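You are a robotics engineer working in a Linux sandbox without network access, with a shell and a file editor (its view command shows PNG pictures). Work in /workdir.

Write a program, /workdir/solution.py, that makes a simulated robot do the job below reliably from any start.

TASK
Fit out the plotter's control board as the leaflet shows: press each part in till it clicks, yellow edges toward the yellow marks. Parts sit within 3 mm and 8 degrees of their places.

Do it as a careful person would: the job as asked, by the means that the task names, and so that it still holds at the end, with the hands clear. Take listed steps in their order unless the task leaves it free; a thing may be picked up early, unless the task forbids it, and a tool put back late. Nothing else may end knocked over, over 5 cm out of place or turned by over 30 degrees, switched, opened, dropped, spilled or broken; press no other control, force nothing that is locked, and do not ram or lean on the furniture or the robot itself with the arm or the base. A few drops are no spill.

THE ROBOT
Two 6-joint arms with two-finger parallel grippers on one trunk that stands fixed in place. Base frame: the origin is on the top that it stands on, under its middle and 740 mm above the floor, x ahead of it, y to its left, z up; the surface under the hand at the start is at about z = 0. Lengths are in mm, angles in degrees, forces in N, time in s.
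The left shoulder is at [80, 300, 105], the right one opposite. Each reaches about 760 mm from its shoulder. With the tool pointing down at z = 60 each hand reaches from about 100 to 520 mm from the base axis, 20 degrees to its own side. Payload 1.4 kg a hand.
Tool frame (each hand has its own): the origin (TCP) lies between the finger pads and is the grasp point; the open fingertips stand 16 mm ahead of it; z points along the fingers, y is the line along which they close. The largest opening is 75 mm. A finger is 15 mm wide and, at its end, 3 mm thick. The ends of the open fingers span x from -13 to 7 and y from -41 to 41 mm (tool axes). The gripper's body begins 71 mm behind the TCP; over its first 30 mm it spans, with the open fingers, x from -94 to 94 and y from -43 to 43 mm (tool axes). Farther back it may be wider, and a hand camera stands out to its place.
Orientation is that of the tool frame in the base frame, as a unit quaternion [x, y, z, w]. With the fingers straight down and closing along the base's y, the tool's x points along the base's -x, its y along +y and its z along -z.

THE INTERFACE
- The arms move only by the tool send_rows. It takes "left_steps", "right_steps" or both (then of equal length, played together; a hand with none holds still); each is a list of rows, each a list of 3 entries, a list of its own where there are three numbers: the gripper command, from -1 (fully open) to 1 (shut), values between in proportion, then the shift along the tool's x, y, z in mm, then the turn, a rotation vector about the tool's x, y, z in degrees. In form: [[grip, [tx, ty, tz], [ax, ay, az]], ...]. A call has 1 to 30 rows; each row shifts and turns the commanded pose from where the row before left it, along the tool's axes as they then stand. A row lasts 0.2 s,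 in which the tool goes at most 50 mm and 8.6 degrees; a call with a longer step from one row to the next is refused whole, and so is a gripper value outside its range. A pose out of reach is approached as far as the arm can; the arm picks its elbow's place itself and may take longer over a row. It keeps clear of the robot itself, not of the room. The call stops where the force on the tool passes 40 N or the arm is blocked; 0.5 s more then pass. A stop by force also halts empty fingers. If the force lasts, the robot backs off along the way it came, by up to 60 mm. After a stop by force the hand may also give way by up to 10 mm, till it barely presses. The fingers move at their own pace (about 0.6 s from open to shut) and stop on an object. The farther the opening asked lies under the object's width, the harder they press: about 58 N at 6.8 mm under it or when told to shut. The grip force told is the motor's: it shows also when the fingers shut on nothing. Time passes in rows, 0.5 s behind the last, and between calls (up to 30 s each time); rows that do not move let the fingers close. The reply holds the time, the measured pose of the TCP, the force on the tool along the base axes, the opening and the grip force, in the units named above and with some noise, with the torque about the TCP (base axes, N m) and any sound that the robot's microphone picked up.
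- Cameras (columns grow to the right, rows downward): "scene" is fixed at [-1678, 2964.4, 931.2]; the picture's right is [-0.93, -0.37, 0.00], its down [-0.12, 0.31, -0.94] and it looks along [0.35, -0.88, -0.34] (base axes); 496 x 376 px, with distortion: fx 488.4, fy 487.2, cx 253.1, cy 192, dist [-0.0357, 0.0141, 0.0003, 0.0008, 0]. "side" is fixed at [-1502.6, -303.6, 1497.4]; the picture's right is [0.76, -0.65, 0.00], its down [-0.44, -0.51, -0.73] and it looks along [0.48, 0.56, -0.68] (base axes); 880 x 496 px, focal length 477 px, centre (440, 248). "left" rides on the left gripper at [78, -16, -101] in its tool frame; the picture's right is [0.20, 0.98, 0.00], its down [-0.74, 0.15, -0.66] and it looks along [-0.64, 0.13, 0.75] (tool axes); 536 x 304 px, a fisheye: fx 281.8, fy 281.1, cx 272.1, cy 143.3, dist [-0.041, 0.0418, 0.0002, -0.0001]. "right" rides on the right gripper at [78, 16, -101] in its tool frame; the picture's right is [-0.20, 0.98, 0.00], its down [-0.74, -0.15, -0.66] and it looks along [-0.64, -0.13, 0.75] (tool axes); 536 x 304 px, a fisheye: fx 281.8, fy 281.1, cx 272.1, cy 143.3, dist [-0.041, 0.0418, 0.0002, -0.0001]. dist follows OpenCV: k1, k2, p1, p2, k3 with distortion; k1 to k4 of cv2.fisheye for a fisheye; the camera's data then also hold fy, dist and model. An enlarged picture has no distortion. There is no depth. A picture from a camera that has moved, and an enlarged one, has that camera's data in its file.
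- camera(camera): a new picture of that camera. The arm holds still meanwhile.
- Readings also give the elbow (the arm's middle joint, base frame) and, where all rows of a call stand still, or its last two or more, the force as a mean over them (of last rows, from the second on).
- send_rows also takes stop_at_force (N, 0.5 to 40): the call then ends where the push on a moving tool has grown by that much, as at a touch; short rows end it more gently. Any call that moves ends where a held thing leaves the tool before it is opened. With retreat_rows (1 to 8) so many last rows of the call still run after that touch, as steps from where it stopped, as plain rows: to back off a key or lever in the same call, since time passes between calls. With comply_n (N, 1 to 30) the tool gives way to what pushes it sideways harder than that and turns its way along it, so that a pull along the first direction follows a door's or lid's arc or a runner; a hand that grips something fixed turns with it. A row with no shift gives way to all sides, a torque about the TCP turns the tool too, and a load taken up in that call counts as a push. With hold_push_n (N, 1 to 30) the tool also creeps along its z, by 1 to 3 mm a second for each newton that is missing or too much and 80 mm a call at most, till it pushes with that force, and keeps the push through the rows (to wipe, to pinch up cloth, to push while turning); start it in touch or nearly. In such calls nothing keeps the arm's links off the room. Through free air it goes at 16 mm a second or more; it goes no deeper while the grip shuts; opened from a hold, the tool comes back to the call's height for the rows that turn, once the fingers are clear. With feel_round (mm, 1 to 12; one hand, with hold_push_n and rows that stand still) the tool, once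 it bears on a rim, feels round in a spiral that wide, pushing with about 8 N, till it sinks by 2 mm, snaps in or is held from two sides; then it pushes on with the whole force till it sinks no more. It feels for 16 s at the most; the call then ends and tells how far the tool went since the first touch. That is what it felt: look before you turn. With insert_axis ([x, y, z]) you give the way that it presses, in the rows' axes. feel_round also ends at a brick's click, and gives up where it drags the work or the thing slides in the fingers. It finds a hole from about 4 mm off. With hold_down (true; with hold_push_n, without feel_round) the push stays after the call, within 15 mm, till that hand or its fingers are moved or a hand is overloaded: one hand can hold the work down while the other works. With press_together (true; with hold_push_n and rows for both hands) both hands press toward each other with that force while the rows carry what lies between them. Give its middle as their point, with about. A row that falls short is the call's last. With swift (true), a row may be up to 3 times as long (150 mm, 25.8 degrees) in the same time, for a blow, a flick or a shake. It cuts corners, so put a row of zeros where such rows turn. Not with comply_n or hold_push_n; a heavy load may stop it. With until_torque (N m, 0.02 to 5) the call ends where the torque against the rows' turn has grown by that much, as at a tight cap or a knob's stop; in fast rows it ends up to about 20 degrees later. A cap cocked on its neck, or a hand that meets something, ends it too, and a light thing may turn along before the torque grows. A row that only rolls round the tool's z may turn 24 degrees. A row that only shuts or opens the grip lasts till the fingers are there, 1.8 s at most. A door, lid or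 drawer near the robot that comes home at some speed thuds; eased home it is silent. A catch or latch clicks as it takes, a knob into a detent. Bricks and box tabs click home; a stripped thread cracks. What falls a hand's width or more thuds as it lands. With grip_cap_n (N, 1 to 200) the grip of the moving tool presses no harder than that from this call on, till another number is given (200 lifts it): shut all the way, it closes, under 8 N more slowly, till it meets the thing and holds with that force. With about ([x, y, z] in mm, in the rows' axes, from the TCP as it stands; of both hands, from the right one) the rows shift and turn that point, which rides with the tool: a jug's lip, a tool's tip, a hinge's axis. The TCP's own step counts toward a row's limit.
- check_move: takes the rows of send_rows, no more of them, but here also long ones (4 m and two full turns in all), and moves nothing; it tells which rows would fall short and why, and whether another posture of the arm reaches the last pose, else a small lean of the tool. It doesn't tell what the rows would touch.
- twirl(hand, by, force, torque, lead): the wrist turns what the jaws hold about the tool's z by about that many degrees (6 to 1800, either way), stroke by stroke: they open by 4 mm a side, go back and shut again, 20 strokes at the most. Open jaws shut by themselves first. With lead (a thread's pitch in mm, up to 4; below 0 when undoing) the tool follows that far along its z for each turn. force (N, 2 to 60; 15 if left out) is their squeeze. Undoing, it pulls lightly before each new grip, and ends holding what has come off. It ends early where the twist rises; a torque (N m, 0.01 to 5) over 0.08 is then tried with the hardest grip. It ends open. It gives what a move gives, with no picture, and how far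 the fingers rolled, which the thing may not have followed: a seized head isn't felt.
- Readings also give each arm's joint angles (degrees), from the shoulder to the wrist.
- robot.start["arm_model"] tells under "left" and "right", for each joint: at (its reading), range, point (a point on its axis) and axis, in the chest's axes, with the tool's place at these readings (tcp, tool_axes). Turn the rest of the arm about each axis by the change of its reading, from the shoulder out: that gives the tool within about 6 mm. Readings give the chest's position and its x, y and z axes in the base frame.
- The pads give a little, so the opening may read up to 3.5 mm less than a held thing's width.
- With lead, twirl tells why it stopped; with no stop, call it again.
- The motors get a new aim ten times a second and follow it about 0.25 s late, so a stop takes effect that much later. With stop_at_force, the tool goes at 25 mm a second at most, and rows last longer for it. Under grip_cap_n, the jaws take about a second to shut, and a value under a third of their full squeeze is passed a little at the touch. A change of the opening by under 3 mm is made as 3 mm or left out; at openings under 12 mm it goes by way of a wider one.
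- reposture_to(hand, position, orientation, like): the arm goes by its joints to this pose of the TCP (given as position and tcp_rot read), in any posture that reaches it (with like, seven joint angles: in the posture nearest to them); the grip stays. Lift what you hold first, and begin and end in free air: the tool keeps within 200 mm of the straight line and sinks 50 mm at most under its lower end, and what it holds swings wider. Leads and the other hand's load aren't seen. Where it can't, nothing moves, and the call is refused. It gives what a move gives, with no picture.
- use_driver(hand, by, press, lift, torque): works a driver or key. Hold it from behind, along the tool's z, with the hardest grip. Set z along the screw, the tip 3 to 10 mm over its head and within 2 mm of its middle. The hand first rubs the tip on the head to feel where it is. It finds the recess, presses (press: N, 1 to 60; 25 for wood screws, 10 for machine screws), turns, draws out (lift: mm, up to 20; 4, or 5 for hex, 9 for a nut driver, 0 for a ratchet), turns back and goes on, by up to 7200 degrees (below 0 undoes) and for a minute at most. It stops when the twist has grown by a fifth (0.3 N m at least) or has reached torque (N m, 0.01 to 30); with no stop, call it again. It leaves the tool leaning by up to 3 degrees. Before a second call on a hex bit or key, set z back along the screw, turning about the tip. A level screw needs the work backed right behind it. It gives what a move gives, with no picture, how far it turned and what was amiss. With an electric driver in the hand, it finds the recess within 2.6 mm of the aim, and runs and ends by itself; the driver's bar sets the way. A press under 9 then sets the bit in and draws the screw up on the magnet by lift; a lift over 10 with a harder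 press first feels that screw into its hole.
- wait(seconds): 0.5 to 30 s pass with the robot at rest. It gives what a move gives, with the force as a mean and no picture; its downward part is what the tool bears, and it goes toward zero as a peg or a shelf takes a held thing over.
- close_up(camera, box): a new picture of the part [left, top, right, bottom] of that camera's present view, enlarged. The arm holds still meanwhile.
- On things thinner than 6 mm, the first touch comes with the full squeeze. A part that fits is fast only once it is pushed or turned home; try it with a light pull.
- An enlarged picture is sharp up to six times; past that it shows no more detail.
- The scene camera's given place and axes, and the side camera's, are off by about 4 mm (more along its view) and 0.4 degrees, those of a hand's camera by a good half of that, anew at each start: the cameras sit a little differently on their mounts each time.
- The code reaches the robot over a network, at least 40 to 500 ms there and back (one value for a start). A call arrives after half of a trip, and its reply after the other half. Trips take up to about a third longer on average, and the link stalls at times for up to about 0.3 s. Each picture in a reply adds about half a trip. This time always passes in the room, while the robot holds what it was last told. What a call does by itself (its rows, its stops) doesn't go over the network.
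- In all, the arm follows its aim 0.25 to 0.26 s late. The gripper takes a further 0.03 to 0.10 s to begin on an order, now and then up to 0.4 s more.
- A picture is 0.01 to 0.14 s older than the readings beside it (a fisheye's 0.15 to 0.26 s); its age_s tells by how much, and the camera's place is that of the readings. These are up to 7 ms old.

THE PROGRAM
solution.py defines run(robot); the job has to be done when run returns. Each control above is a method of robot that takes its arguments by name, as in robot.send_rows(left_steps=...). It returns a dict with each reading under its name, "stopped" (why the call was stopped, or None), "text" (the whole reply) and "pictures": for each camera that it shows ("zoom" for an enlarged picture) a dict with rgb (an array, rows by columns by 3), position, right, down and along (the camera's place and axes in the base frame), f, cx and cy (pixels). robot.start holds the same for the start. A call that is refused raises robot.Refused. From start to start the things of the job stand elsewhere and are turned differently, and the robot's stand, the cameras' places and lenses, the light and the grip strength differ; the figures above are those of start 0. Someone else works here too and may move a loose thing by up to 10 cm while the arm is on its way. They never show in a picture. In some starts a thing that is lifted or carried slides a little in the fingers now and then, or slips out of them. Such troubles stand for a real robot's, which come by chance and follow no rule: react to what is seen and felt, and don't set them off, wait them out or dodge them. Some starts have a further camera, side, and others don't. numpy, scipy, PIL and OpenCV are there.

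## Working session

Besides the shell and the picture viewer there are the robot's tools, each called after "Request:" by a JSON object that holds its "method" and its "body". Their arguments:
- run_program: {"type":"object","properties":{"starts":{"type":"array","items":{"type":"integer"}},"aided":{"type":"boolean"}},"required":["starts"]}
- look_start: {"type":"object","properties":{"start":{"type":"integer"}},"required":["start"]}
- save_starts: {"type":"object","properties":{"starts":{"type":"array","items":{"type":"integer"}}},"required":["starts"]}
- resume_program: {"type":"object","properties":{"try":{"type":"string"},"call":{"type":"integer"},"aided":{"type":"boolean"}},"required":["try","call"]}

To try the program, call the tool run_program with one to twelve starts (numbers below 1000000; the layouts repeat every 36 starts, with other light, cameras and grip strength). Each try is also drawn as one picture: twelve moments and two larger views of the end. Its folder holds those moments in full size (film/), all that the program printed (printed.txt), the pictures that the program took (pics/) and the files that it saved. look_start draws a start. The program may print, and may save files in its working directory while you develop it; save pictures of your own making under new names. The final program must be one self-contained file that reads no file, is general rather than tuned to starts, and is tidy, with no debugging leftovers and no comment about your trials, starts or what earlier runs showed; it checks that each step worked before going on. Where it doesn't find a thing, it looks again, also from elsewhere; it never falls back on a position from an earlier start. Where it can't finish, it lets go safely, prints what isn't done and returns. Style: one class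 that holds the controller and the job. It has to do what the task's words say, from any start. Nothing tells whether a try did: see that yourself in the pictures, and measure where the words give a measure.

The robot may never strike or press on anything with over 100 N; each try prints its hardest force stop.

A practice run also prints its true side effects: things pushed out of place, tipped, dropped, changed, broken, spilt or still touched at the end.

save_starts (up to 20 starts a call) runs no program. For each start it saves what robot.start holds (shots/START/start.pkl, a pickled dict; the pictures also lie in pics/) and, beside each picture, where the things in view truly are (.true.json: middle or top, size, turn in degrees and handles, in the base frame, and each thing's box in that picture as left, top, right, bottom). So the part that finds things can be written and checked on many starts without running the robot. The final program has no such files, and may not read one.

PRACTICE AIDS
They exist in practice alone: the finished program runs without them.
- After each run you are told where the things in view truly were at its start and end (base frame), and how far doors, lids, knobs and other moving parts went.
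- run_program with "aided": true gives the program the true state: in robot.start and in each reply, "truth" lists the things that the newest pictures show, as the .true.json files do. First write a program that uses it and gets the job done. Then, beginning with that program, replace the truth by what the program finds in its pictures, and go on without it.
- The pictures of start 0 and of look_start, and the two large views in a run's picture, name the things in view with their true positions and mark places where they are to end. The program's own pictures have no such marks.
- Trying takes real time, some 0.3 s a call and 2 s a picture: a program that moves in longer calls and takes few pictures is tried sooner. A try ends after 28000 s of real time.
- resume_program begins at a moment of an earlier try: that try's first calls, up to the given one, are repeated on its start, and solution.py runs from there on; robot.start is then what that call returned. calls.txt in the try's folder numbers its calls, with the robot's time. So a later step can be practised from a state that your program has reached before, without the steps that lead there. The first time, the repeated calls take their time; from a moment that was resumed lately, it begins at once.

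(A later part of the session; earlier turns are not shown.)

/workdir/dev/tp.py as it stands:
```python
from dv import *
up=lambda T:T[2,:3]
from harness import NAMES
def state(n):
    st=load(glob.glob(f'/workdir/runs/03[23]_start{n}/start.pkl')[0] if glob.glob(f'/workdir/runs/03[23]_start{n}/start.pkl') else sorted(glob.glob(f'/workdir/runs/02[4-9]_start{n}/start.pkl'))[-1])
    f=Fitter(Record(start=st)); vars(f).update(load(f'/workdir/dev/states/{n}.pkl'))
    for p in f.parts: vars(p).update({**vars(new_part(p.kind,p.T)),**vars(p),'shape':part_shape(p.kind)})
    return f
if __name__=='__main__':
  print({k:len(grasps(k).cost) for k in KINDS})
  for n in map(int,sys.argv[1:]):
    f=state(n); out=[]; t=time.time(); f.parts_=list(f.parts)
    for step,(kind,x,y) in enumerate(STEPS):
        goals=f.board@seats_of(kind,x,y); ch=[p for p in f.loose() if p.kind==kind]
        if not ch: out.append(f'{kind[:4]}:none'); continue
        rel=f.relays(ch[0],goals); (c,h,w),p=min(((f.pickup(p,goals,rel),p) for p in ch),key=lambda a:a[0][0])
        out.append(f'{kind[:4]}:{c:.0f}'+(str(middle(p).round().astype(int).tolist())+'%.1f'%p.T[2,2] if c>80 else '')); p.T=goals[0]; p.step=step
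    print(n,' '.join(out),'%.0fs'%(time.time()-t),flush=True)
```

```bash
cd /workdir; ls; ls dev src; wc -l src/*.py
```

```text
dev
pics
runs
shots
solution.py
src
start0
dev:
P.pkl
__pycache__
adopt.py
an1.py
an2.py
an3.py
an4.py
an5.py
an6.py
board.pkl
board2.pkl
boardobs.pkl
bundle.py
byname.py
calib.py
colfit.py
colours.py
crop.py
dry.py
dv.py
ed.py
ex.py
exp_insert.py
exp_stroke.py
exp_stuck.py
fit_controller.pkl
fit_display.pkl
fit_fuse.pkl
fit_knob.pkl
fit_motor.pkl
fit_power.pkl
fit_relay.pkl
fit_stepper.pkl
fitb3.py
fitb4.py
fitboard.py
fitboard2.py
fitp2.py
fitparts.py
full.py
harness.py
holderobs.pkl
ins.py
kin.py
label.py
labels.pkl
labels2.pkl
main.py
mounts.pkl
mv.py
pairs.py
parts0.py
parts1.py
rect.py
run_full.py
run_steps.py
run_survey.py
samples.pkl
search0.py
show.py
singles.py
states
stiff.py
sum.py
survey_sel.py
sv.py
t1.py
t10.py
t11.py
t12.py
t2.py
t3.py
t4.py
t5.py
t6.py
t7.py
t8.py
t9.py
tj.py
tp.py
tp2.py
tp3.py
truths.pkl
vis0.py

src:
a_geom.py
b_shape.py
build.py
c_view.py
d_seeing.py
e_things.py
g_search.py
h_grasp.py
i_jam.py
looks.txt
m_arm.py
n_look.py
o_survey.py
p_parts.py
p_stuck.py
q_fit.py
z_run.py
   281 src/a_geom.py
   100 src/b_shape.py
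     6 src/build.py
    37 src/c_view.py
   195 src/d_seeing.py
   154 src/e_things.py
   206 src/g_search.py
   111 src/h_grasp.py
    84 src/i_jam.py
   230 src/m_arm.py
   120 src/n_look.py
   190 src/o_survey.py
   280 src/p_parts.py
    99 src/p_stuck.py
   228 src/q_fit.py
     2 src/z_run.py
  2323 total
```

```bash
cd /workdir; cat dev/harness.py; cat dev/dry.py; cat dev/sum.py
```

```text
import os,sys,pickle,time,json,traceback
os.environ['OMP_NUM_THREADS']='1'
from main import *
import main
cv2.setNumThreads(1)
np.set_printoptions(suppress=True,precision=1,linewidth=200)
NAMES={'controller module':'controller','display module':'display','stepper driver module':'stepper','purple fuse':'fuse','relay':'relay','motor plug':'motor plug','power plug':'power plug','menu knob':'knob'}
class Tap:
    def __init__(s,robot,dev): s.robot=robot; s.dev=dev; s.start=robot.start; s.Refused=robot.Refused; s.calls=0; s.f=open('moves.pkl','wb')
    def __getattr__(s,name):
        def call(**k):
            s.calls+=1
            try: r=getattr(s.robot,name)(**k)
            except s.Refused as e: s.dev.log('  REFUSED',name,str(e)[:150]); raise
            for t in r.get('truth') or []: s.dev.see(t)
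            s.dev.last_truth=r.get('truth') or s.dev.last_truth
            if name=='check_move':
                if 'would meet' in r['text']: s.dev.log('  check:',r['text'][:150])
            elif name not in('camera','close_up'):
                pickle.dump((s.calls,name,k,{a:b for a,b in r.items() if a not in('pictures',)},{h:c.copy() for h,c in s.dev.command.items()}),s.f); s.f.flush()
                odd=[l for l in r['text'].split('\n') if not l.startswith(('time','left_','right_','chest','stops so far','left joints allow','right joints allow'))]
                if odd: s.dev.log('  >>',' | '.join(odd)[:200].replace('; the commanded pose is now the measured one',''))
            return r
        return call
def bare(v):
    return v and Record(**{**vars(v),'cache':{}})
def up(T): return T[2,:3]
_scored=main.scored; LAST=[]
def scored_(shape,view,found):
    r=_scored(shape,view,found); LAST.append(r); del LAST[:-60]; return r
main.scored=scored_
_refine=main.refine; RLAST=[]
def refine_(*a,**k):
    r=_refine(*a,**k); RLAST.append(r); del RLAST[:-5]; return r
main.refine=refine_
def sc(r): return 'fit %.2f col %.2f yel %.0f sh %.2f n%d'%(r.fit,r.colour,r.yellow,r.share,r.count)
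class TimeUp(Exception): pass
class GiveUp(Exception): pass
class Dev(Fitter):
    def see(s,t):
        s.known=[u for u in s.known if not(u['name']==t['name'] and norm(np.subtract(u['centre'],t['centre']))<4)]+[t]
    n=0; tag=''; last_truth=[]; stop_at=None
    def __init__(s,robot,state=None):
        s.logf=open('log.txt','w'); s.t0=time.time(); s.truth={}; s.fitsf=open('fits.pkl','wb')
        now=robot.start
        tap=Tap(robot,s)
        if state: tap.start=pickle.load(open(os.path.dirname(state)+'/start.pkl','rb'))
        s.known=list(tap.start.get('truth') or []); super().__init__(tap)
        pickle.dump({k:v for k,v in tap.start.items()},open('start.pkl','wb'))
        if state:
            s.load(state); tap.calls=s.calls_
            if 'left_position' in now: s.readings=now
    def log(s,*a):
        print(f"[{s.readings['time']:.0f} c{s.robot.calls} v{s.n-1}]",*a,file=s.logf,flush=True)
    def picture(s,hand,target=None,radius=0.):
        v=super().picture(hand,target,radius); v.n=s.n; v.tag=s.tag; v.target=target; v.mount=s.mount[hand].copy(); v.call=s.robot.calls; v.truth=s.last_truth
        w=bare(v); w.rgb=cv2.imencode('.jpg',v.rgb,[1,97])[1]; w.blockers=v.blockers
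        pickle.dump(w,open(f'view{s.n:03d}.pkl','wb')); s.n+=1
        return v
    def fitted(s,kind,T,**k): pickle.dump((s.n-1,kind,T.copy(),k),s.fitsf); s.fitsf.flush()
    def near_truth(s,kind,c,fresh=False):
        t=[t for t in (s.last_truth if fresh else s.known) if NAMES.get(t['name'])==kind]
        if not t: return '-'
        t=min(t,key=lambda t:norm(t['centre']-c)); return f"d{(c-t['centre']).round().astype(int)} tilt {t.get('tilt')} yaw {t.get('yaw')}"
    def pp(s,p): return f"{p.kind} {middle(p).round().astype(int)} up{up(p.T)} low {lowest(p.shape,p.T):.1f} y{p.yellow:.1f} | {s.near_truth(p.kind,middle(p))}"
    def calibrate(s):
        s.tag='calib'; super().calibrate(); s.log('calibrated',s.board[:2,3],len(s.sightings)); s.save('calib.pkl')
    def overlook(s,w):
        s.tag='over'; v=super().overlook(w); s.log('overlook',v.hand,v.eye[:3,3].round()); return v
    def examine(s,point,kinds,earlier):
        s.tag='exam'; p,e=super().examine(point,kinds,earlier)
        if p: s.fitted(p.kind,p.T)
        s.log('examine',point.round(),kinds,'best %.2f'%max(r.score for r in LAST[-8*len(kinds):]),s.pp(p) if p else 'NONE '+s.near_truth(kinds[0],point)); return p,e
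    def study(s,p):
        s.tag='study'; super().study(p); s.fitted(p.kind,p.T); s.log('  study','ok' if p.sure else 'FAILED',s.pp(p))
    def search(s,*a,**k):
        s.log('search',a); super().search(*a,**k); s.log('searched; missing',dict(s.missing()),'holders',list(s.holders))
    def track(s,hand,p,*a):
        s.tag='track'; T=p.T
        try: super().track(hand,p,*a)
        finally: s.fitted(p.kind,LAST[-1].T,prior=T); s.log('    track',sc(LAST[-1]),difference(p.T,T,p.shape.centre))
    def inspect(s,hand,p,*a):
        s.tag='inspect'; T=p.held
        try: return super().inspect(hand,p,*a)
        finally: s.fitted(p.kind,LAST[-1].T,held=p.held); s.log('    inspect',sc(LAST[-1]),difference(p.held,T,p.shape.centre),'y%.1f'%p.yellow)
    def take(s,hand,p,way):
        s.log('  take',hand,s.pp(p),'w %.1f cost %.0f'%(way.width,way.cost),'down %.2f'%(p.T@way.tool)[2,2]); super().take(hand,p,way)
    def clasp(s,hand,p,way):
        e=difference(s.tool(hand),p.T@way.tool)
        s.shut=[]
        try: super().clasp(hand,p,way)
        finally: s.log('    clasp w %.1f/%.1f'%(s.shut[0] if s.shut else -1,way.width),'now %.1f'%s.width(hand),'ov %.1f'%way.overlap,'err',(p.T@way.tool)[:3,:3].T@e[:3],'sag',s.sag[hand])
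    shut=[]
    def set_width(s,hand,w,**k):
        super().set_width(hand,w,**k); s.shut=s.shut+[s.width(hand)]
    def hand_over(s,p,way,j):
        s.log('  hand_over',p.hand,'w %.1f cost %.0f'%(way.width,way.cost),'angle %.0f'%np.degrees(np.arccos(inv(p.held)[:3,2]@way.tool[:3,2])),j.round()); super().hand_over(p,way,j)
    def set_aside(s,p): s.log('  set_aside',p.kind); super().set_aside(p)
    def sight_socket(s,hand,seat):
        s.tag='seat'; v,B=super().sight_socket(hand,seat); s.fitted('board',B); s.pair=(getattr(s,'pair',[])+[(v,B,RLAST[-1].fit)])[-2:]; return v,B
    def sight_fit(s,p,seat,hands,doubt=1):
        held=p.held; s.pair=[]
        try: g=super().sight_fit(p,seat,hands,doubt)
        finally:
            if s.pair:
                (v0,B0,f0),(v1,B1,f1)=s.pair[0],s.pair[-1]
                pickle.dump((v0.n,p.kind,p.T.copy(),{}),s.fitsf); s.fitted(p.kind,B1@inv(B0)@p.T)
        e=inv(g)@p.T
        s.log('    fit b %.2f %.2f p %.2f'%(f0,f1,max(r.fit for r in RLAST[-1:])),'rel',e[:3,3],twist(e),'held',difference(p.held,held,p.shape.centre)[:3],'F',s.readings[p.hand+'_force']); return g
    def watch(s,p,T):
        r=super().watch(p,T); c=carry(T,p.shape.centre); e=s.eye(OTHER[p.hand])[:3,3]-c; o=unit(carry(T@inv(p.held),s.mount[p.hand][:3,3])-c)
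        s.log('    watch',len(r),'d %.0f el %.2f own el %.2f cos %.2f'%(norm(e),unit(e)[2],o[2],unit(e)@o)); return r
    def wait(s,t):
        super().wait(t); s.log('      wait',[(s.width(h),round(s.tool(h)[2,3],1),s.readings[h+'_force'][2]) for h in SIDE])
        if time.time()-s.t0>s.limit: raise TimeUp
    def sight_jam(s,h,p):
        s.tag='jam'
        try: B,T=super().sight_jam(h,p)
        finally: s.fitted(p.kind,LAST[-1].T)
        s.log('  jam',p.kind,T[:2,3],'%.0f out %.1f'%(twist(T)[2],way_out(p.kind,T)),sc(LAST[-1]),s.near_truth(p.kind,middle(p),True)); return B,T
    def stroke_grip(s,k):
        r=super().stroke_grip(k); s.log('    stroke',k.line[:2,1],'brace %.1f back %.1f'%(k.brace,k.back),r and (r[0],round(r[2],1))); return r
    def shove(s,p): s.log('  shove',s.pp(p)); super().shove(p)
    def pokes(s,h,*a): r=super().pokes(h,*a); s.log('    pokes',h,len(r[0])); return r
    def confirm(s,p,*a):
        try: super().confirm(p,*a)
        finally: s.fitted(p.kind,LAST[-1].T); s.log('  confirm',p.step,s.clicked,sc(LAST[-1]),s.near_truth(p.kind,middle(p),True))
    def bear(s,hand,j,force,*a,**k):
        r=super().bear(hand,j,force,*a,**k)
        if norm(force)>7: s.log('    bear',force,difference(s.tool(hand),forward(s.arm[hand],j))[:3],s.readings[hand+'_force'])
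        return r
    def insert(s,p,step,seat):
        T=s.board@seat@inv(p.held); s.log('  insert',p.hand,p.kind,'down %.2f str %.0f'%(T[2,2],strength(s.arm[p.hand],backward(s.arm[p.hand],T)))); super().insert(p,step,seat)
    limit=1e9; patience=99
    def advance(s,step):
        if time.time()-s.t0>s.limit: raise TimeUp
        if s.setbacks>s.patience: raise GiveUp
        s.save(f'state{s.robot.calls:04d}.pkl'); s.log('STEP',step,STEPS[step][0],'cpu %.0f real %.0f'%(time.process_time(),time.time()-s.t0))
        try: super().advance(step)
        except (Setback,ValueError,s.robot.Refused) as e: s.log('  SETBACK',repr(e)[:110],[f.name for f in traceback.extract_tb(e.__traceback__) if 'main' in f.filename][1:]); raise
    def recover(s):
        try: super().recover()
        except (Setback,ValueError,s.robot.Refused) as e: s.log('  SETBACK in recover',repr(e)[:110],[f.name for f in traceback.extract_tb(e.__traceback__) if 'main' in f.filename]); raise
    def save(s,name):
        s.calls_=s.robot.calls
        d={k:v for k,v in vars(s).items() if k not in('robot','logf','fitsf','t0','pair')}
        d['readings']={k:v for k,v in s.readings.items() if k!='pictures'}
        d['parts']=[Record(**{**vars(p),'shape':None,'view':bare(p.view) if not p.sure else None}) for p in s.parts]; d['overviews']=[bare(v) for v in s.overviews]
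        pickle.dump(d,open(name,'wb'))
    def load(s,name):
        if name in SIDE: return Fitter.load(s,name)
        vars(s).update(pickle.load(open(name,'rb')))
        for p in s.parts: vars(p).update({**vars(new_part(p.kind,p.T)),**vars(p),'shape':part_shape(p.kind)})
def surveyed(robot,cls=Dev):
    f=cls(robot); index=json.load(open('/workdir/dev/states/index.json')); fl=float(robot.start['pictures']['scene']['position'][0])
    f.number=next(k for k,v in index.items() if v==fl)
    keep={k:getattr(f,k) for k in('readings','command','unsure','grip','n')}
    f.load(f'/workdir/dev/states/{f.number}.pkl'); vars(f).update(keep)
    for h in SIDE: f.park(h)
    return f
def fresh(limit=2000,patience=5):
    def body(f):
        f.calibrate(); f.search(); f.save('survey.pkl'); steps(f,limit=limit,patience=patience)
    return guarded(body,Dev)
def guarded(body,make=surveyed):
    def run(robot):
        f=make(robot)
        try: body(f)
        except TimeUp: f.log('TIME UP')
        except Exception: f.log('EXC',traceback.format_exc()[-900:])
        f.log('END cpu %.0f real %.0f'%(time.process_time(),time.time()-f.t0))
    return run
def steps(f,which=range(12),limit=2400,patience=5):
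    f.limit,f.patience=limit,patience
    for step in which:
        try: f.accomplish(step)
        except GiveUp:
            f.log('GAVE UP',step); f.finish()
            f.parts=[p for p in f.parts if not(p.step is None and f.jammed(p))]
    f.finish(); f.log('DONE',sorted(p.step for p in f.parts if p.step is not None))
# dry run of the job logic on a fake robot: perfect motion, no pictures
from tp import *
import traceback
class Dry(Fitter):
    def log(s,*a): s.out.append(' '.join(map(str,a)))
    def joints(s,h): return s.q[h] if hasattr(s,'q') else super().joints(h)
    def width(s,h): return s.w[h] if hasattr(s,'w') else super().width(h)
    def anchor(s,h): s.unsure.discard(h)
    def send(s,h,stops,*a,**k): return True
    def follow(s,h,stops,speed=0): s.q[h]=np.array(stops[-1])
    def settle(s,*a): pass
    def bear(s,h,j,F,*a):
        jacobian(s.arm[h],j)@F
        if F[2]<-10: s.clicked=True
        if F[2]>7: s.q[h]=backward(s.arm[h],shift(0,0,12)@s.tool(h))
        return True
    def set_width(s,h,w): s.w[h]=w if not hasattr(s,'hold') else s.w[h]
    def wait(s,t): pass
    def track(s,*a): pass
    def inspect(s,h,p,*a): p.T=s.tool(h)@p.held; return True
    def clasp(s,h,p,way): s.w[h]=way.width-.8; super_=Fitter.clasp; s.hold=1; super_(s,h,p,way); del s.hold; s.log('clasp',h[0])
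    def sight_socket(s,h,seat): return None,s.board
    def sight_fit(s,p,seat,hands,d=1): p.T=s.tool(p.hand)@p.held; return s.board@seat
    def watch(s,*a):
        r=super().watch(*a)
        if len(r)<2: s.log('SOLO')
        return r
    def confirm(s,p):
        if p.step in (2,11): s.push_home(p,1)
    def ease(s,p):
        T=inv(s.board)@p.T; T=shift(*T[:2,3],0)@turn(2,twist(T)[2]); k=next(first_strokes(p.kind,T,board_shape().solids)); s.log('ease',s.stroke_grip(k) is not None); p.T=s.resting_places(p,1)[0]
    def shove(s,p): s.log('SHOVE',middle(p).round()); super().shove(p); s.log(middle(p).round())
    def set_aside(s,p): s.log('ASIDE'); super().set_aside(p)
    def pokes(s,*a): r=super().pokes(*a); s.log('pk',len(r[0])); return r
    def recover(s): pass
    def search(s,*a): pass
    def advance(s,step):
        try: super().advance(step)
        except (Setback,ValueError) as e: s.log('SETBACK',repr(e),[f.name for f in traceback.extract_tb(e.__traceback__) if 'main' in f.filename][1:]); s.setbacks+=5; raise
for n in map(int,sys.argv[1:]):
    f=state(n); q={h:f.joints(h) for h in SIDE}; f.__class__=Dry; f.q=q; f.w={h:75. for h in SIDE}; f.robot=Record(Refused=KeyError); t=time.time(); L=[]
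    for step in range(12):
        f.out=[]
        try: f.accomplish(step)
        except Setback: f.out.append('FAILED'); f.finish()
        o=' '.join(f.out).replace('clasp ','')
        L.append(f'{step}:{o[:330]}')
    print(n,' | '.join(L),'%.0fs'%(time.time()-t),flush=True)
import sys,re
for d in sys.argv[1:]:
    out=[]; step=None; fits=0
    for l in open(f'/workdir/runs/{d}/log.txt'):
        if not l.startswith('['): out.append(l.strip()[:110]); continue
        head,t=l.split('] ',1); t=t.strip(); w=t.split()
        if fits and w[0] not in('fit','bear','>>'): out.append(f'f{fits}'); fits=0
        if w[0]=='STEP':
            if w[1]!=step: step=w[1]; out.append(f'\n {step}@{head[1:].split()[0]}:')
        elif w[0]=='take': out.append('T'+w[1][0])
        elif w[0]=='hand_over': out.append('H')
        elif w[0]=='insert': out.append('I')
        elif w[0]=='fit': fits+=1
        elif w[0]=='watch' and w[1]=='1': out.append('solo')
        elif w[0]=='jam': out.append('j'+t.split('out ')[1].split()[0])
        elif w[0] in('shove','set_aside','push_home','search'): out.append(w[0])
        elif w[0]=='confirm': out.append('ok' if w[1]!='None' else 'BAD')
        elif w[0]=='SETBACK': out.append('!'+head.split()[1]+':'+re.sub(r"Setback\(|the |'|\)",'',t[8:].split(' [')[0])[:34])
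        elif w[0] in('GAVE','DONE','END','TIME','EXC'): out.append(t[:60])
    print(d,' '.join(out).replace('\n ','| '))
```

```bash
cd /workdir; cat src/m_arm.py src/n_look.py
```

```text
# ---------------------------------------------------------------- the controller and the job

class Setback(Exception):
    """A step did not come off."""


NOMINAL = {hand: arm_model(hand) for hand in SIDE}
USUAL_ERRORS = np.array([0, 0, -1, 0, 0, 0, .05, .2, .35, 0, 0, -.6, 0, 0])
ERROR_SPREAD = np.array([1.5, 1.5, 2.5, 3, 3, 3.5, .05, .2, .5, 6, 5, 3, .6, .7])
DEADBAND = np.array([.2, .45, .35, .28, .35, .3])
FIXED = np.array([cuboid((-40, -35, 0), (35, 35, 900))]
                 + [cuboid((0, y - 50, 0), (110, y + 50, 150)) for y in (300, -300)]
                 + [cuboid((15, y - 105, 0), (105, y + 105, 22)) for y in (300, -300)])
PARKED = np.array([5., -30, 105, 75, 90, 0])
LOOKOUT = np.array([45., -5, 105, 70, 90, 0])
CRUISE = 60.
HOVER = 45.
APPROACH = 65.
HANDOVER = 25.


class Fitter:
    def __init__(self, robot):
        self.robot, self.readings, pictures = robot, robot.start, robot.start['pictures']
        self.random = np.random.default_rng(0)
        self.arm = {hand: arm_model(hand, USUAL_ERRORS) for hand in SIDE}
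        self.command = {hand: self.joints(hand) for hand in SIDE}
        self.sag = {hand: np.zeros(6) for hand in SIDE}
        self.unsure = set(SIDE)
        self.grip = {hand: -1. for hand in SIDE}
        self.lens = {hand: lens_of(pictures[hand]) for hand in SIDE}
        self.mount = {hand: inv(forward(NOMINAL[hand], self.joints(hand))) @ camera_pose(pictures[hand]) for hand in SIDE}
        self.gain = {hand: BENCH / bench_colour([pictures[hand]['rgb']]) for hand in SIDE}
        self.sightings, self.overviews, self.board, self.holders, self.parts = [], [], None, {}, []
        self.clicked, self.setbacks = False, 0
        self.leaflet = placed(shift(440, 0, 0) @ turn(1, 20), cuboid((0, -700, -100), (300, 700, 400)))

    # ------------------------------------------------------------ the arms

    def joints(self, hand):
        rotation = Rotation.from_quat(self.readings[hand + '_tcp_rot']).as_matrix()
        joints = backward(NOMINAL[hand], pose(rotation, self.readings[hand + '_position']))
        coarse = np.delete(self.readings[hand + '_joint angles'], 2)
        return joints if np.abs(joints - coarse).max() < 1 else coarse

    def tool(self, hand):
        return forward(self.arm[hand], self.joints(hand))

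    def width(self, hand):
        return self.readings[hand + '_width']

    def listen(self):
        heard = self.readings.get('heard', '')
        self.clicked = (self.clicked or 'snap' in heard or 'click' in heard) and 'pop' not in heard

    def anchor(self, hand):
        """Sets the command to where the arm stands, since rows are counted from it."""
        joints = self.joints(hand)
        T = forward(NOMINAL[hand], joints)
        self.command[hand] = joints
        with suppress(self.robot.Refused):
            self.readings = self.robot.reposture_to(hand=hand, position=T[:3, 3].tolist(), like=np.insert(joints, 2, 0).tolist(),
                                                    orientation=Rotation.from_matrix(T[:3, :3]).as_quat().tolist())
            self.unsure.discard(hand)

    def rows(self, hand, commands):
        tools = forward(NOMINAL[hand], np.r_[[self.command[hand]], commands])
        return {hand + '_steps': [[self.grip[hand], step[:3, 3].tolist(), twist(step).tolist()]
                                  for step in inv(tools[:-1]) @ tools[1:]]}

    def send(self, hand, stops, speed=45., **options):
        """Plays joint commands from stop to stop, in rows no longer than speed. Tells whether they all ran."""
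        commands = np.concatenate([paced(NOMINAL[hand], a, b, speed) for a, b in zip([self.command[hand], *stops], stops)])
        for part in np.split(commands, range(30, len(commands), 30)):
            rows = self.rows(hand, part)
            near_other = norm(forward(self.arm[hand], part)[:, :3, 3] - self.tool(OTHER[hand])[:3, 3]).min() < 350
            if near_other and len(part) > 4 and 'would meet' in self.robot.check_move(**rows)['text']:
                return False
            self.readings = self.robot.send_rows(**rows, **options)
            self.listen()
            self.command[hand] = part[-1]
            if self.readings['stopped'] or 'out of reach' in self.readings['text']:
                self.command[hand] = self.joints(hand)
                self.unsure.add(hand)
                return False
        return True

    def follow(self, hand, stops):
        """Goes through the given joint angles, with the command ahead by what friction and weight take."""
        stops = stops + self.sag[hand] + DEADBAND * np.clip(np.diff([self.joints(hand), *stops], axis=0) / .15, -1, 1)
        if not self.send(hand, [*stops, stops[-1]]):
            raise Setback('the arm was stopped on its way')

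    def settle(self, hand, goal, tolerance):
        """Creeps up on joint angles till the fingertips are within the tolerance."""
        stuck = np.zeros(6)
        for _ in range(5):
            before = self.joints(hand)
            error = difference(forward(self.arm[hand], goal), self.tool(hand), 10 * Z)
            if norm(error[:3]) < tolerance and norm(error[3:]) < 1.2 * tolerance:
                return
            way = np.sign(goal - before) * (np.abs(goal - before) > tolerance * np.array([.06, .06, .06, .12, .15, .3]))
            lead = np.maximum(way * (self.command[hand] - self.sag[hand] - before), .7 * DEADBAND) + stuck
            self.send(hand, [np.where(way, goal + self.sag[hand] + way * lead, self.command[hand])] * 2)
            stuck = .25 * DEADBAND * (np.abs(self.joints(hand) - before) < .02) * np.abs(way)

    def glide(self, hand, T, speed=12., tolerance=None):
        """Takes the tool along a straight line to a pose nearby."""
        start = self.tool(hand)
        step = difference(T, start)
        shares = np.linspace(0, 1, int(norm(step[:3]) / speed) + 2)[1:]
        stops = backward(self.arm[hand], np.array([nudge(start, share * step, np.zeros(3)) for share in shares]))
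        if slack(self.arm[hand], stops).min() < -1:
            raise Setback('the pose is out of reach')
        self.follow(hand, stops)
        if tolerance:
            self.settle(hand, stops[-1], tolerance)

    def lift(self, hand, rise):
        self.glide(hand, shift(0, 0, rise) @ self.tool(hand))

    def descend(self, hand, T, tolerance=.5):
        """Goes to a place above a pose, and from there straight down to it."""
        self.travel(hand, backward(self.arm[hand], shift(0, 0, HOVER) @ T))
        self.glide(hand, shift(0, 0, 12) @ T, 12, tolerance)
        self.glide(hand, T, 5, tolerance)

    def wait(self, seconds):
        self.readings = self.robot.wait(seconds=seconds)

    def bear(self, hand, joints, force, rows=1, **options):
        """Commands the arm so that, at these joint angles, the fingertips bear on something with this force."""
        return self.send(hand, [joints + jacobian(self.arm[hand], joints) @ force / STIFFNESS] * rows, 20, **options)

    def set_width(self, hand, width, **options):
        self.grip[hand] = float(np.clip(1 - 2 * width / OPEN, -1, 1))
        self.send(hand, [self.command[hand]], **options)

    def load(self, hand):
        return next((part for part in self.parts if part.hand == hand), None)

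    def arm_solids(self, hand, joints=None):
        upper, fore, wrist, tool = links(self.arm[hand], self.joints(hand) if joints is None else joints)
        return np.r_[placed(tool, gripper_solids(hand, round(self.width(hand), 1))),
                     [placed(wrist, cuboid((-35, -45, -40), (110, 45, 45))), placed(fore, cuboid((0, -40, 0), (275, 40, 95))),
                      placed(upper, cuboid((-35, -45, 0), (35, 45, 300)))]]

    def clearance(self, hand, joints, solids, floor=0., loaded=True):
        """The least gap between the arm with its load and the solids or a level floor, for each set of joint angles."""
        points, part = np.r_[finger_points(round(self.width(hand)))[::7], body_points(hand)], self.load(hand)
        if part and loaded:
            points = np.r_[points, carry(part.held, part.shape.corners[::3])]
        points, limbs = carry(forward(self.arm[hand], joints), points), arm_points(self.arm[hand], joints)
        return np.min([gap(points, solids).min(-1), points[..., 2].min(-1) - floor, own_room(joints),
                       gap(limbs[..., 4:, :], solids).min(-1) - 40], 0)

    def bench(self):
        """How far the bench top goes to the right and to the left; the board is at its middle."""
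        return np.array([-410, 410]) if self.board is None else self.board[1, 3] + np.array([-650, 650])

    def furniture(self):
        beyond = [cuboid((-900, y, -900), (2000, y + 900, 2000)) for y in self.bench() + (-915, 15)]
        return np.r_[FIXED, beyond, [self.leaflet]]

    def surroundings(self, hand):
        return np.r_[self.furniture(), self.arm_solids(OTHER[hand]) - (0, 0, 0, 25)]

    def route(self, hand, goal):
        """Joint angles to pass through on a free way to the goal."""
        start, solids, arm = self.joints(hand), self.surroundings(hand), self.arm[hand]
        ends = self.clearance(hand, np.array([start, goal]), solids, 55)

        def free(a, b):
            way = np.linspace(a, b, int(np.abs(b - a).max() / 2.5) + 3)
            tcp = forward(arm, np.r_[way, [start, goal]])[:, :3, 3]
            wanted = np.minimum(15, (ends - 2 + .2 * norm(tcp[:-2, None] - tcp[-2:])).min(1))
            return (self.clearance(hand, way, solids, 55) > wanted).all()

        if free(start, goal):
            return [goal]
        trees = [[start]], [[goal]]
        for count in range(600):
            near_end, far_end = trees[count % 2], trees[1 - count % 2]
            spread = self.random.uniform(2, 10 + count / 4)
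            point = (start + self.random.uniform(-.1, 1.1) * (goal - start) if count % 3 else near_end[0][0])
            point = point + spread * (self.random.normal(size=6) - (0, .7, 0, 0, 0, 0))
            if slack(arm, point) > 2:
                near_way, far_way = (min(tree, key=lambda way: norm(way[-1] - point)) for tree in (near_end, far_end))
                if free(near_way[-1], point):
                    near_end.append(near_way + [point])
                    if free(point, far_way[-1]):
                        way = (near_way + [point] + far_way[::-1])[::1 if count % 2 == 0 else -1]
                        for k in range(len(way) - 2, 0, -1):
                            if free(way[k - 1], way[k + 1]):
                                del way[k]
                        return way[1:]
        raise Setback('there is no free way for the arm')

    def travel(self, hand, goal):
        """Moves through free air to the given joint angles, and notes how far the joints sag there."""
        if slack(self.arm[hand], goal) < -1:
            raise Setback('the pose is out of reach')
        if hand in self.unsure:
            self.anchor(hand)
        stops = [self.joints(hand), *self.route(hand, goal)]
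        far = np.abs(goal - stops[0]).max() > 12
        if far:
            self.sag[hand] = np.zeros(6)
        self.follow(hand, stops[1:])
        if far:
            sag = self.command[hand] - self.joints(hand) - DEADBAND * np.clip(goal - stops[-2], -1, 1)
            self.sag[hand] = np.clip(sag - np.clip(sag, -.25, .25), -2, 2)

    def effort(self, hand, joints):
        """Roughly the seconds that it takes to go to these joint angles."""
        return np.abs(joints - self.joints(hand)).max(-1) / 35

    def parking(self, hand):
        options = PARKED - np.outer((0,) if self.board is None else (55, 40, 25, 10, 0), np.eye(6)[0])
        return options[np.argmax(np.minimum(self.clearance(hand, options, self.furniture(), loaded=False), 30))]

    def park(self, hand):
        """Takes a hand up and out of the other's way. Where that other hand bars the way, it goes first."""
        if np.abs(self.joints(hand) - self.parking(hand)).max() > 3:
            try:
                self.travel(hand, self.parking(hand))
            except Setback:
                if not self.load(OTHER[hand]):
                    self.travel(OTHER[hand], self.parking(OTHER[hand]))
                self.travel(hand, self.parking(hand))
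    # ------------------------------------------------------------ the cameras

    def eye(self, hand):
        return self.tool(hand) @ self.mount[hand]

    def picture(self, hand, target=None, radius=0.):
        """The hand camera's whole view, or a close-up of a ball round the target."""
        if target is None:
            picture = self.robot.camera(camera=hand)['pictures'][hand]
        else:
            point = carry(inv(self.eye(hand)), target)
            half = np.clip(self.lens[hand].focal[0] * radius / norm(point), 36, HEIGHT / 2)
            middle = np.clip(pixels(self.lens[hand], point), half, self.lens[hand].size - half)
            picture = self.robot.close_up(camera=hand, box=np.r_[middle - half, middle + half].tolist())['pictures']['zoom']
        view = Record(hand=hand, rgb=picture['rgb'], lens=lens_of(picture), width=self.width(hand), gain=self.gain[hand],
                      joints=self.joints(hand), cache={},
                      blockers=np.r_[gripper_solids(hand, 0)[:9], self.arm_solids(OTHER[hand]), self.arm_solids(hand)[-1:], FIXED[:3]])
        return self.update(view)

    def update(self, view):
        """Places a view by the latest calibration."""
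        view.tool = forward(self.arm[view.hand], view.joints)
        view.blockers[:9] = placed(view.tool, gripper_solids(view.hand, round(view.width, 1))[:9])
        view.eye = view.tool @ self.mount[view.hand]
        return view

    def postures(self, hand, eyes):
        """The free joint angles that put the camera at some of these poses."""
        joints = backward(self.arm[hand], eyes @ inv(self.mount[hand]))
        joints = joints[slack(self.arm[hand], joints) > 4][:300]
        return joints[self.clearance(hand, joints, self.surroundings(hand), 45) > 12]

    def vantages(self, hand, target, distance, heights=(35, 80), count=1500):
        """Free joint angles at which the camera has the target well before its fingers."""
        height = self.random.uniform(*heights, count)
        bearing, roll = self.random.uniform(0, 360, (2, count))
        return self.postures(hand, shift(target) @ turn(2, bearing) @ turn(1, 90 + height) @ shift(0, 0, -distance)
                             @ turn(2, roll) @ turn(0, -14))

    def sees(self, hand, joints, points):
        """Which points the camera has in plain view at these joint angles."""
        eye = forward(self.arm[hand], joints) @ self.mount[hand]
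        local = carry(inv(eye), points)
        seen = (local[:, 2] > 50) & within(self.lens[hand], pixels(self.lens[hand], local), 5)
        solids = np.r_[self.arm_solids(hand, joints)[[*range(9), -1]], FIXED, [self.leaflet], self.arm_solids(OTHER[hand])[8:]]
        seen[seen] = ~hidden(eye[:3, 3], points[seen], solids, 2)
        return seen

    # ------------------------------------------------------------ calibration

    def calibrate_mount(self, hand):
        """Finds where the camera sits on the hand from the look of the open fingers."""
        self.set_width(hand, OPEN)
        view = self.picture(hand, carry(self.tool(hand), 5 * Z), 56)
        fingers = finger_outline(view.width, self.mount[hand][:3, 3])
        fit = max((refine(fingers, [view], belief(view.tool, 3, .15), view.tool @ shift(.75 * a, b, .65 * a), (10, 8, 5, 3, 2, 2))
                   for a in (-3, -1, 1, 3) for b in (-3, -1, 1, 3)), key=lambda found: found.fit)
        if fit.fit > .55:
            self.mount[hand] = inv(fit.T) @ view.eye
        return fit.fit > .55

    def note_board(self, view, board):
        """Takes a sight of the board into the arms' errors and the board's place."""
        self.sightings.append((view.hand, view.joints, inv(view.eye) @ board))
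        seen = {hand: [s for s in self.sightings if s[0] == hand] for hand in SIDE}

        def misfit(x):
            errors = []
            for hand, own in zip(SIDE, x[2:].reshape(2, -1)):
                errors.append((own - USUAL_ERRORS) / ERROR_SPREAD)
                if seen[hand]:
                    _, joints, boards = map(np.array, zip(*seen[hand]))
                    boards = forward(arm_model(hand, own), joints) @ self.mount[hand] @ boards
                    errors.append((difference(boards, shift(*x[:2], BOARD_TOP) @ turn(2, -90)) / np.repeat([1, .22], 3)).ravel())
            return np.concatenate(errors)

        guess = np.r_[(board if self.board is None else self.board)[:2, 3], self.arm['left'].errors, self.arm['right'].errors]
        x = least_squares(misfit, guess, loss='soft_l1', f_scale=2, max_nfev=15, x_scale='jac').x
        self.board = shift(*x[:2], BOARD_TOP) @ turn(2, -90)
        self.arm = {hand: arm_model(hand, own) for hand, own in zip(SIDE, x[2:].reshape(2, -1))}
        self.update(view)

    def sight_board(self, view, spreads):
        """Looks for the board in a view, and learns from it if it shows well."""
        shape = board_shape()
        guess = shift(300, 0, BOARD_TOP) @ turn(2, -90) if self.board is None else self.board
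        for _ in range(3):
            start = swarm(*top_tints(shape, M.pcb), [view], guess, spreads, self.random, size=2000, rounds=8)[0]
            found = refine(shape, [view], belief(start, 30, 10), reaches=(8, 6, 4, 3, 2, 2))
            if found.fit > .58 and found.count > 600:
                self.note_board(view, found.T)
                return True
        return False

    def calibrate(self):
        for hand in SIDE:
            mounted = self.calibrate_mount(hand)
            self.park(hand)
            if not mounted:
                self.calibrate_mount(hand)
        for hand in SIDE:
            for heading in (0, -20, 20, -35):
                self.travel(hand, LOOKOUT + (heading, 0, 0, 0, 0, 0))
                self.overviews.append(self.picture(hand))
                if self.sight_board(self.overviews[-1], (50, 150, 10, 2, 2, 6) if self.board is None else (25, 25, 12, 3, 3, 4)):
                    break
            else:
                raise Setback('the board is not to be seen')
            self.park(OTHER[hand])
            for distance in (270, 210, 300, 200, 260, 240, 280, 330):
                earlier = np.array([joints for by, joints, _ in self.sightings if by == hand])
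                options = self.vantages(hand, self.board[:3, 3], distance)
                if len(earlier) < 5 and len(options):
                    novelty = norm((options[:, None] - earlier) * (1, 1, 1, 1, 1, .4)).min(1)
                    with suppress(Setback):
                        self.travel(hand, options[np.argmax(novelty - 15 * self.effort(hand, options))])
                        self.sight_board(self.picture(hand, self.board[:3, 3], 150), (6, 6, 5, 1, 1, 1))
                        if distance > 250:
                            self.overviews.append(self.picture(hand))
            self.park(hand)
```

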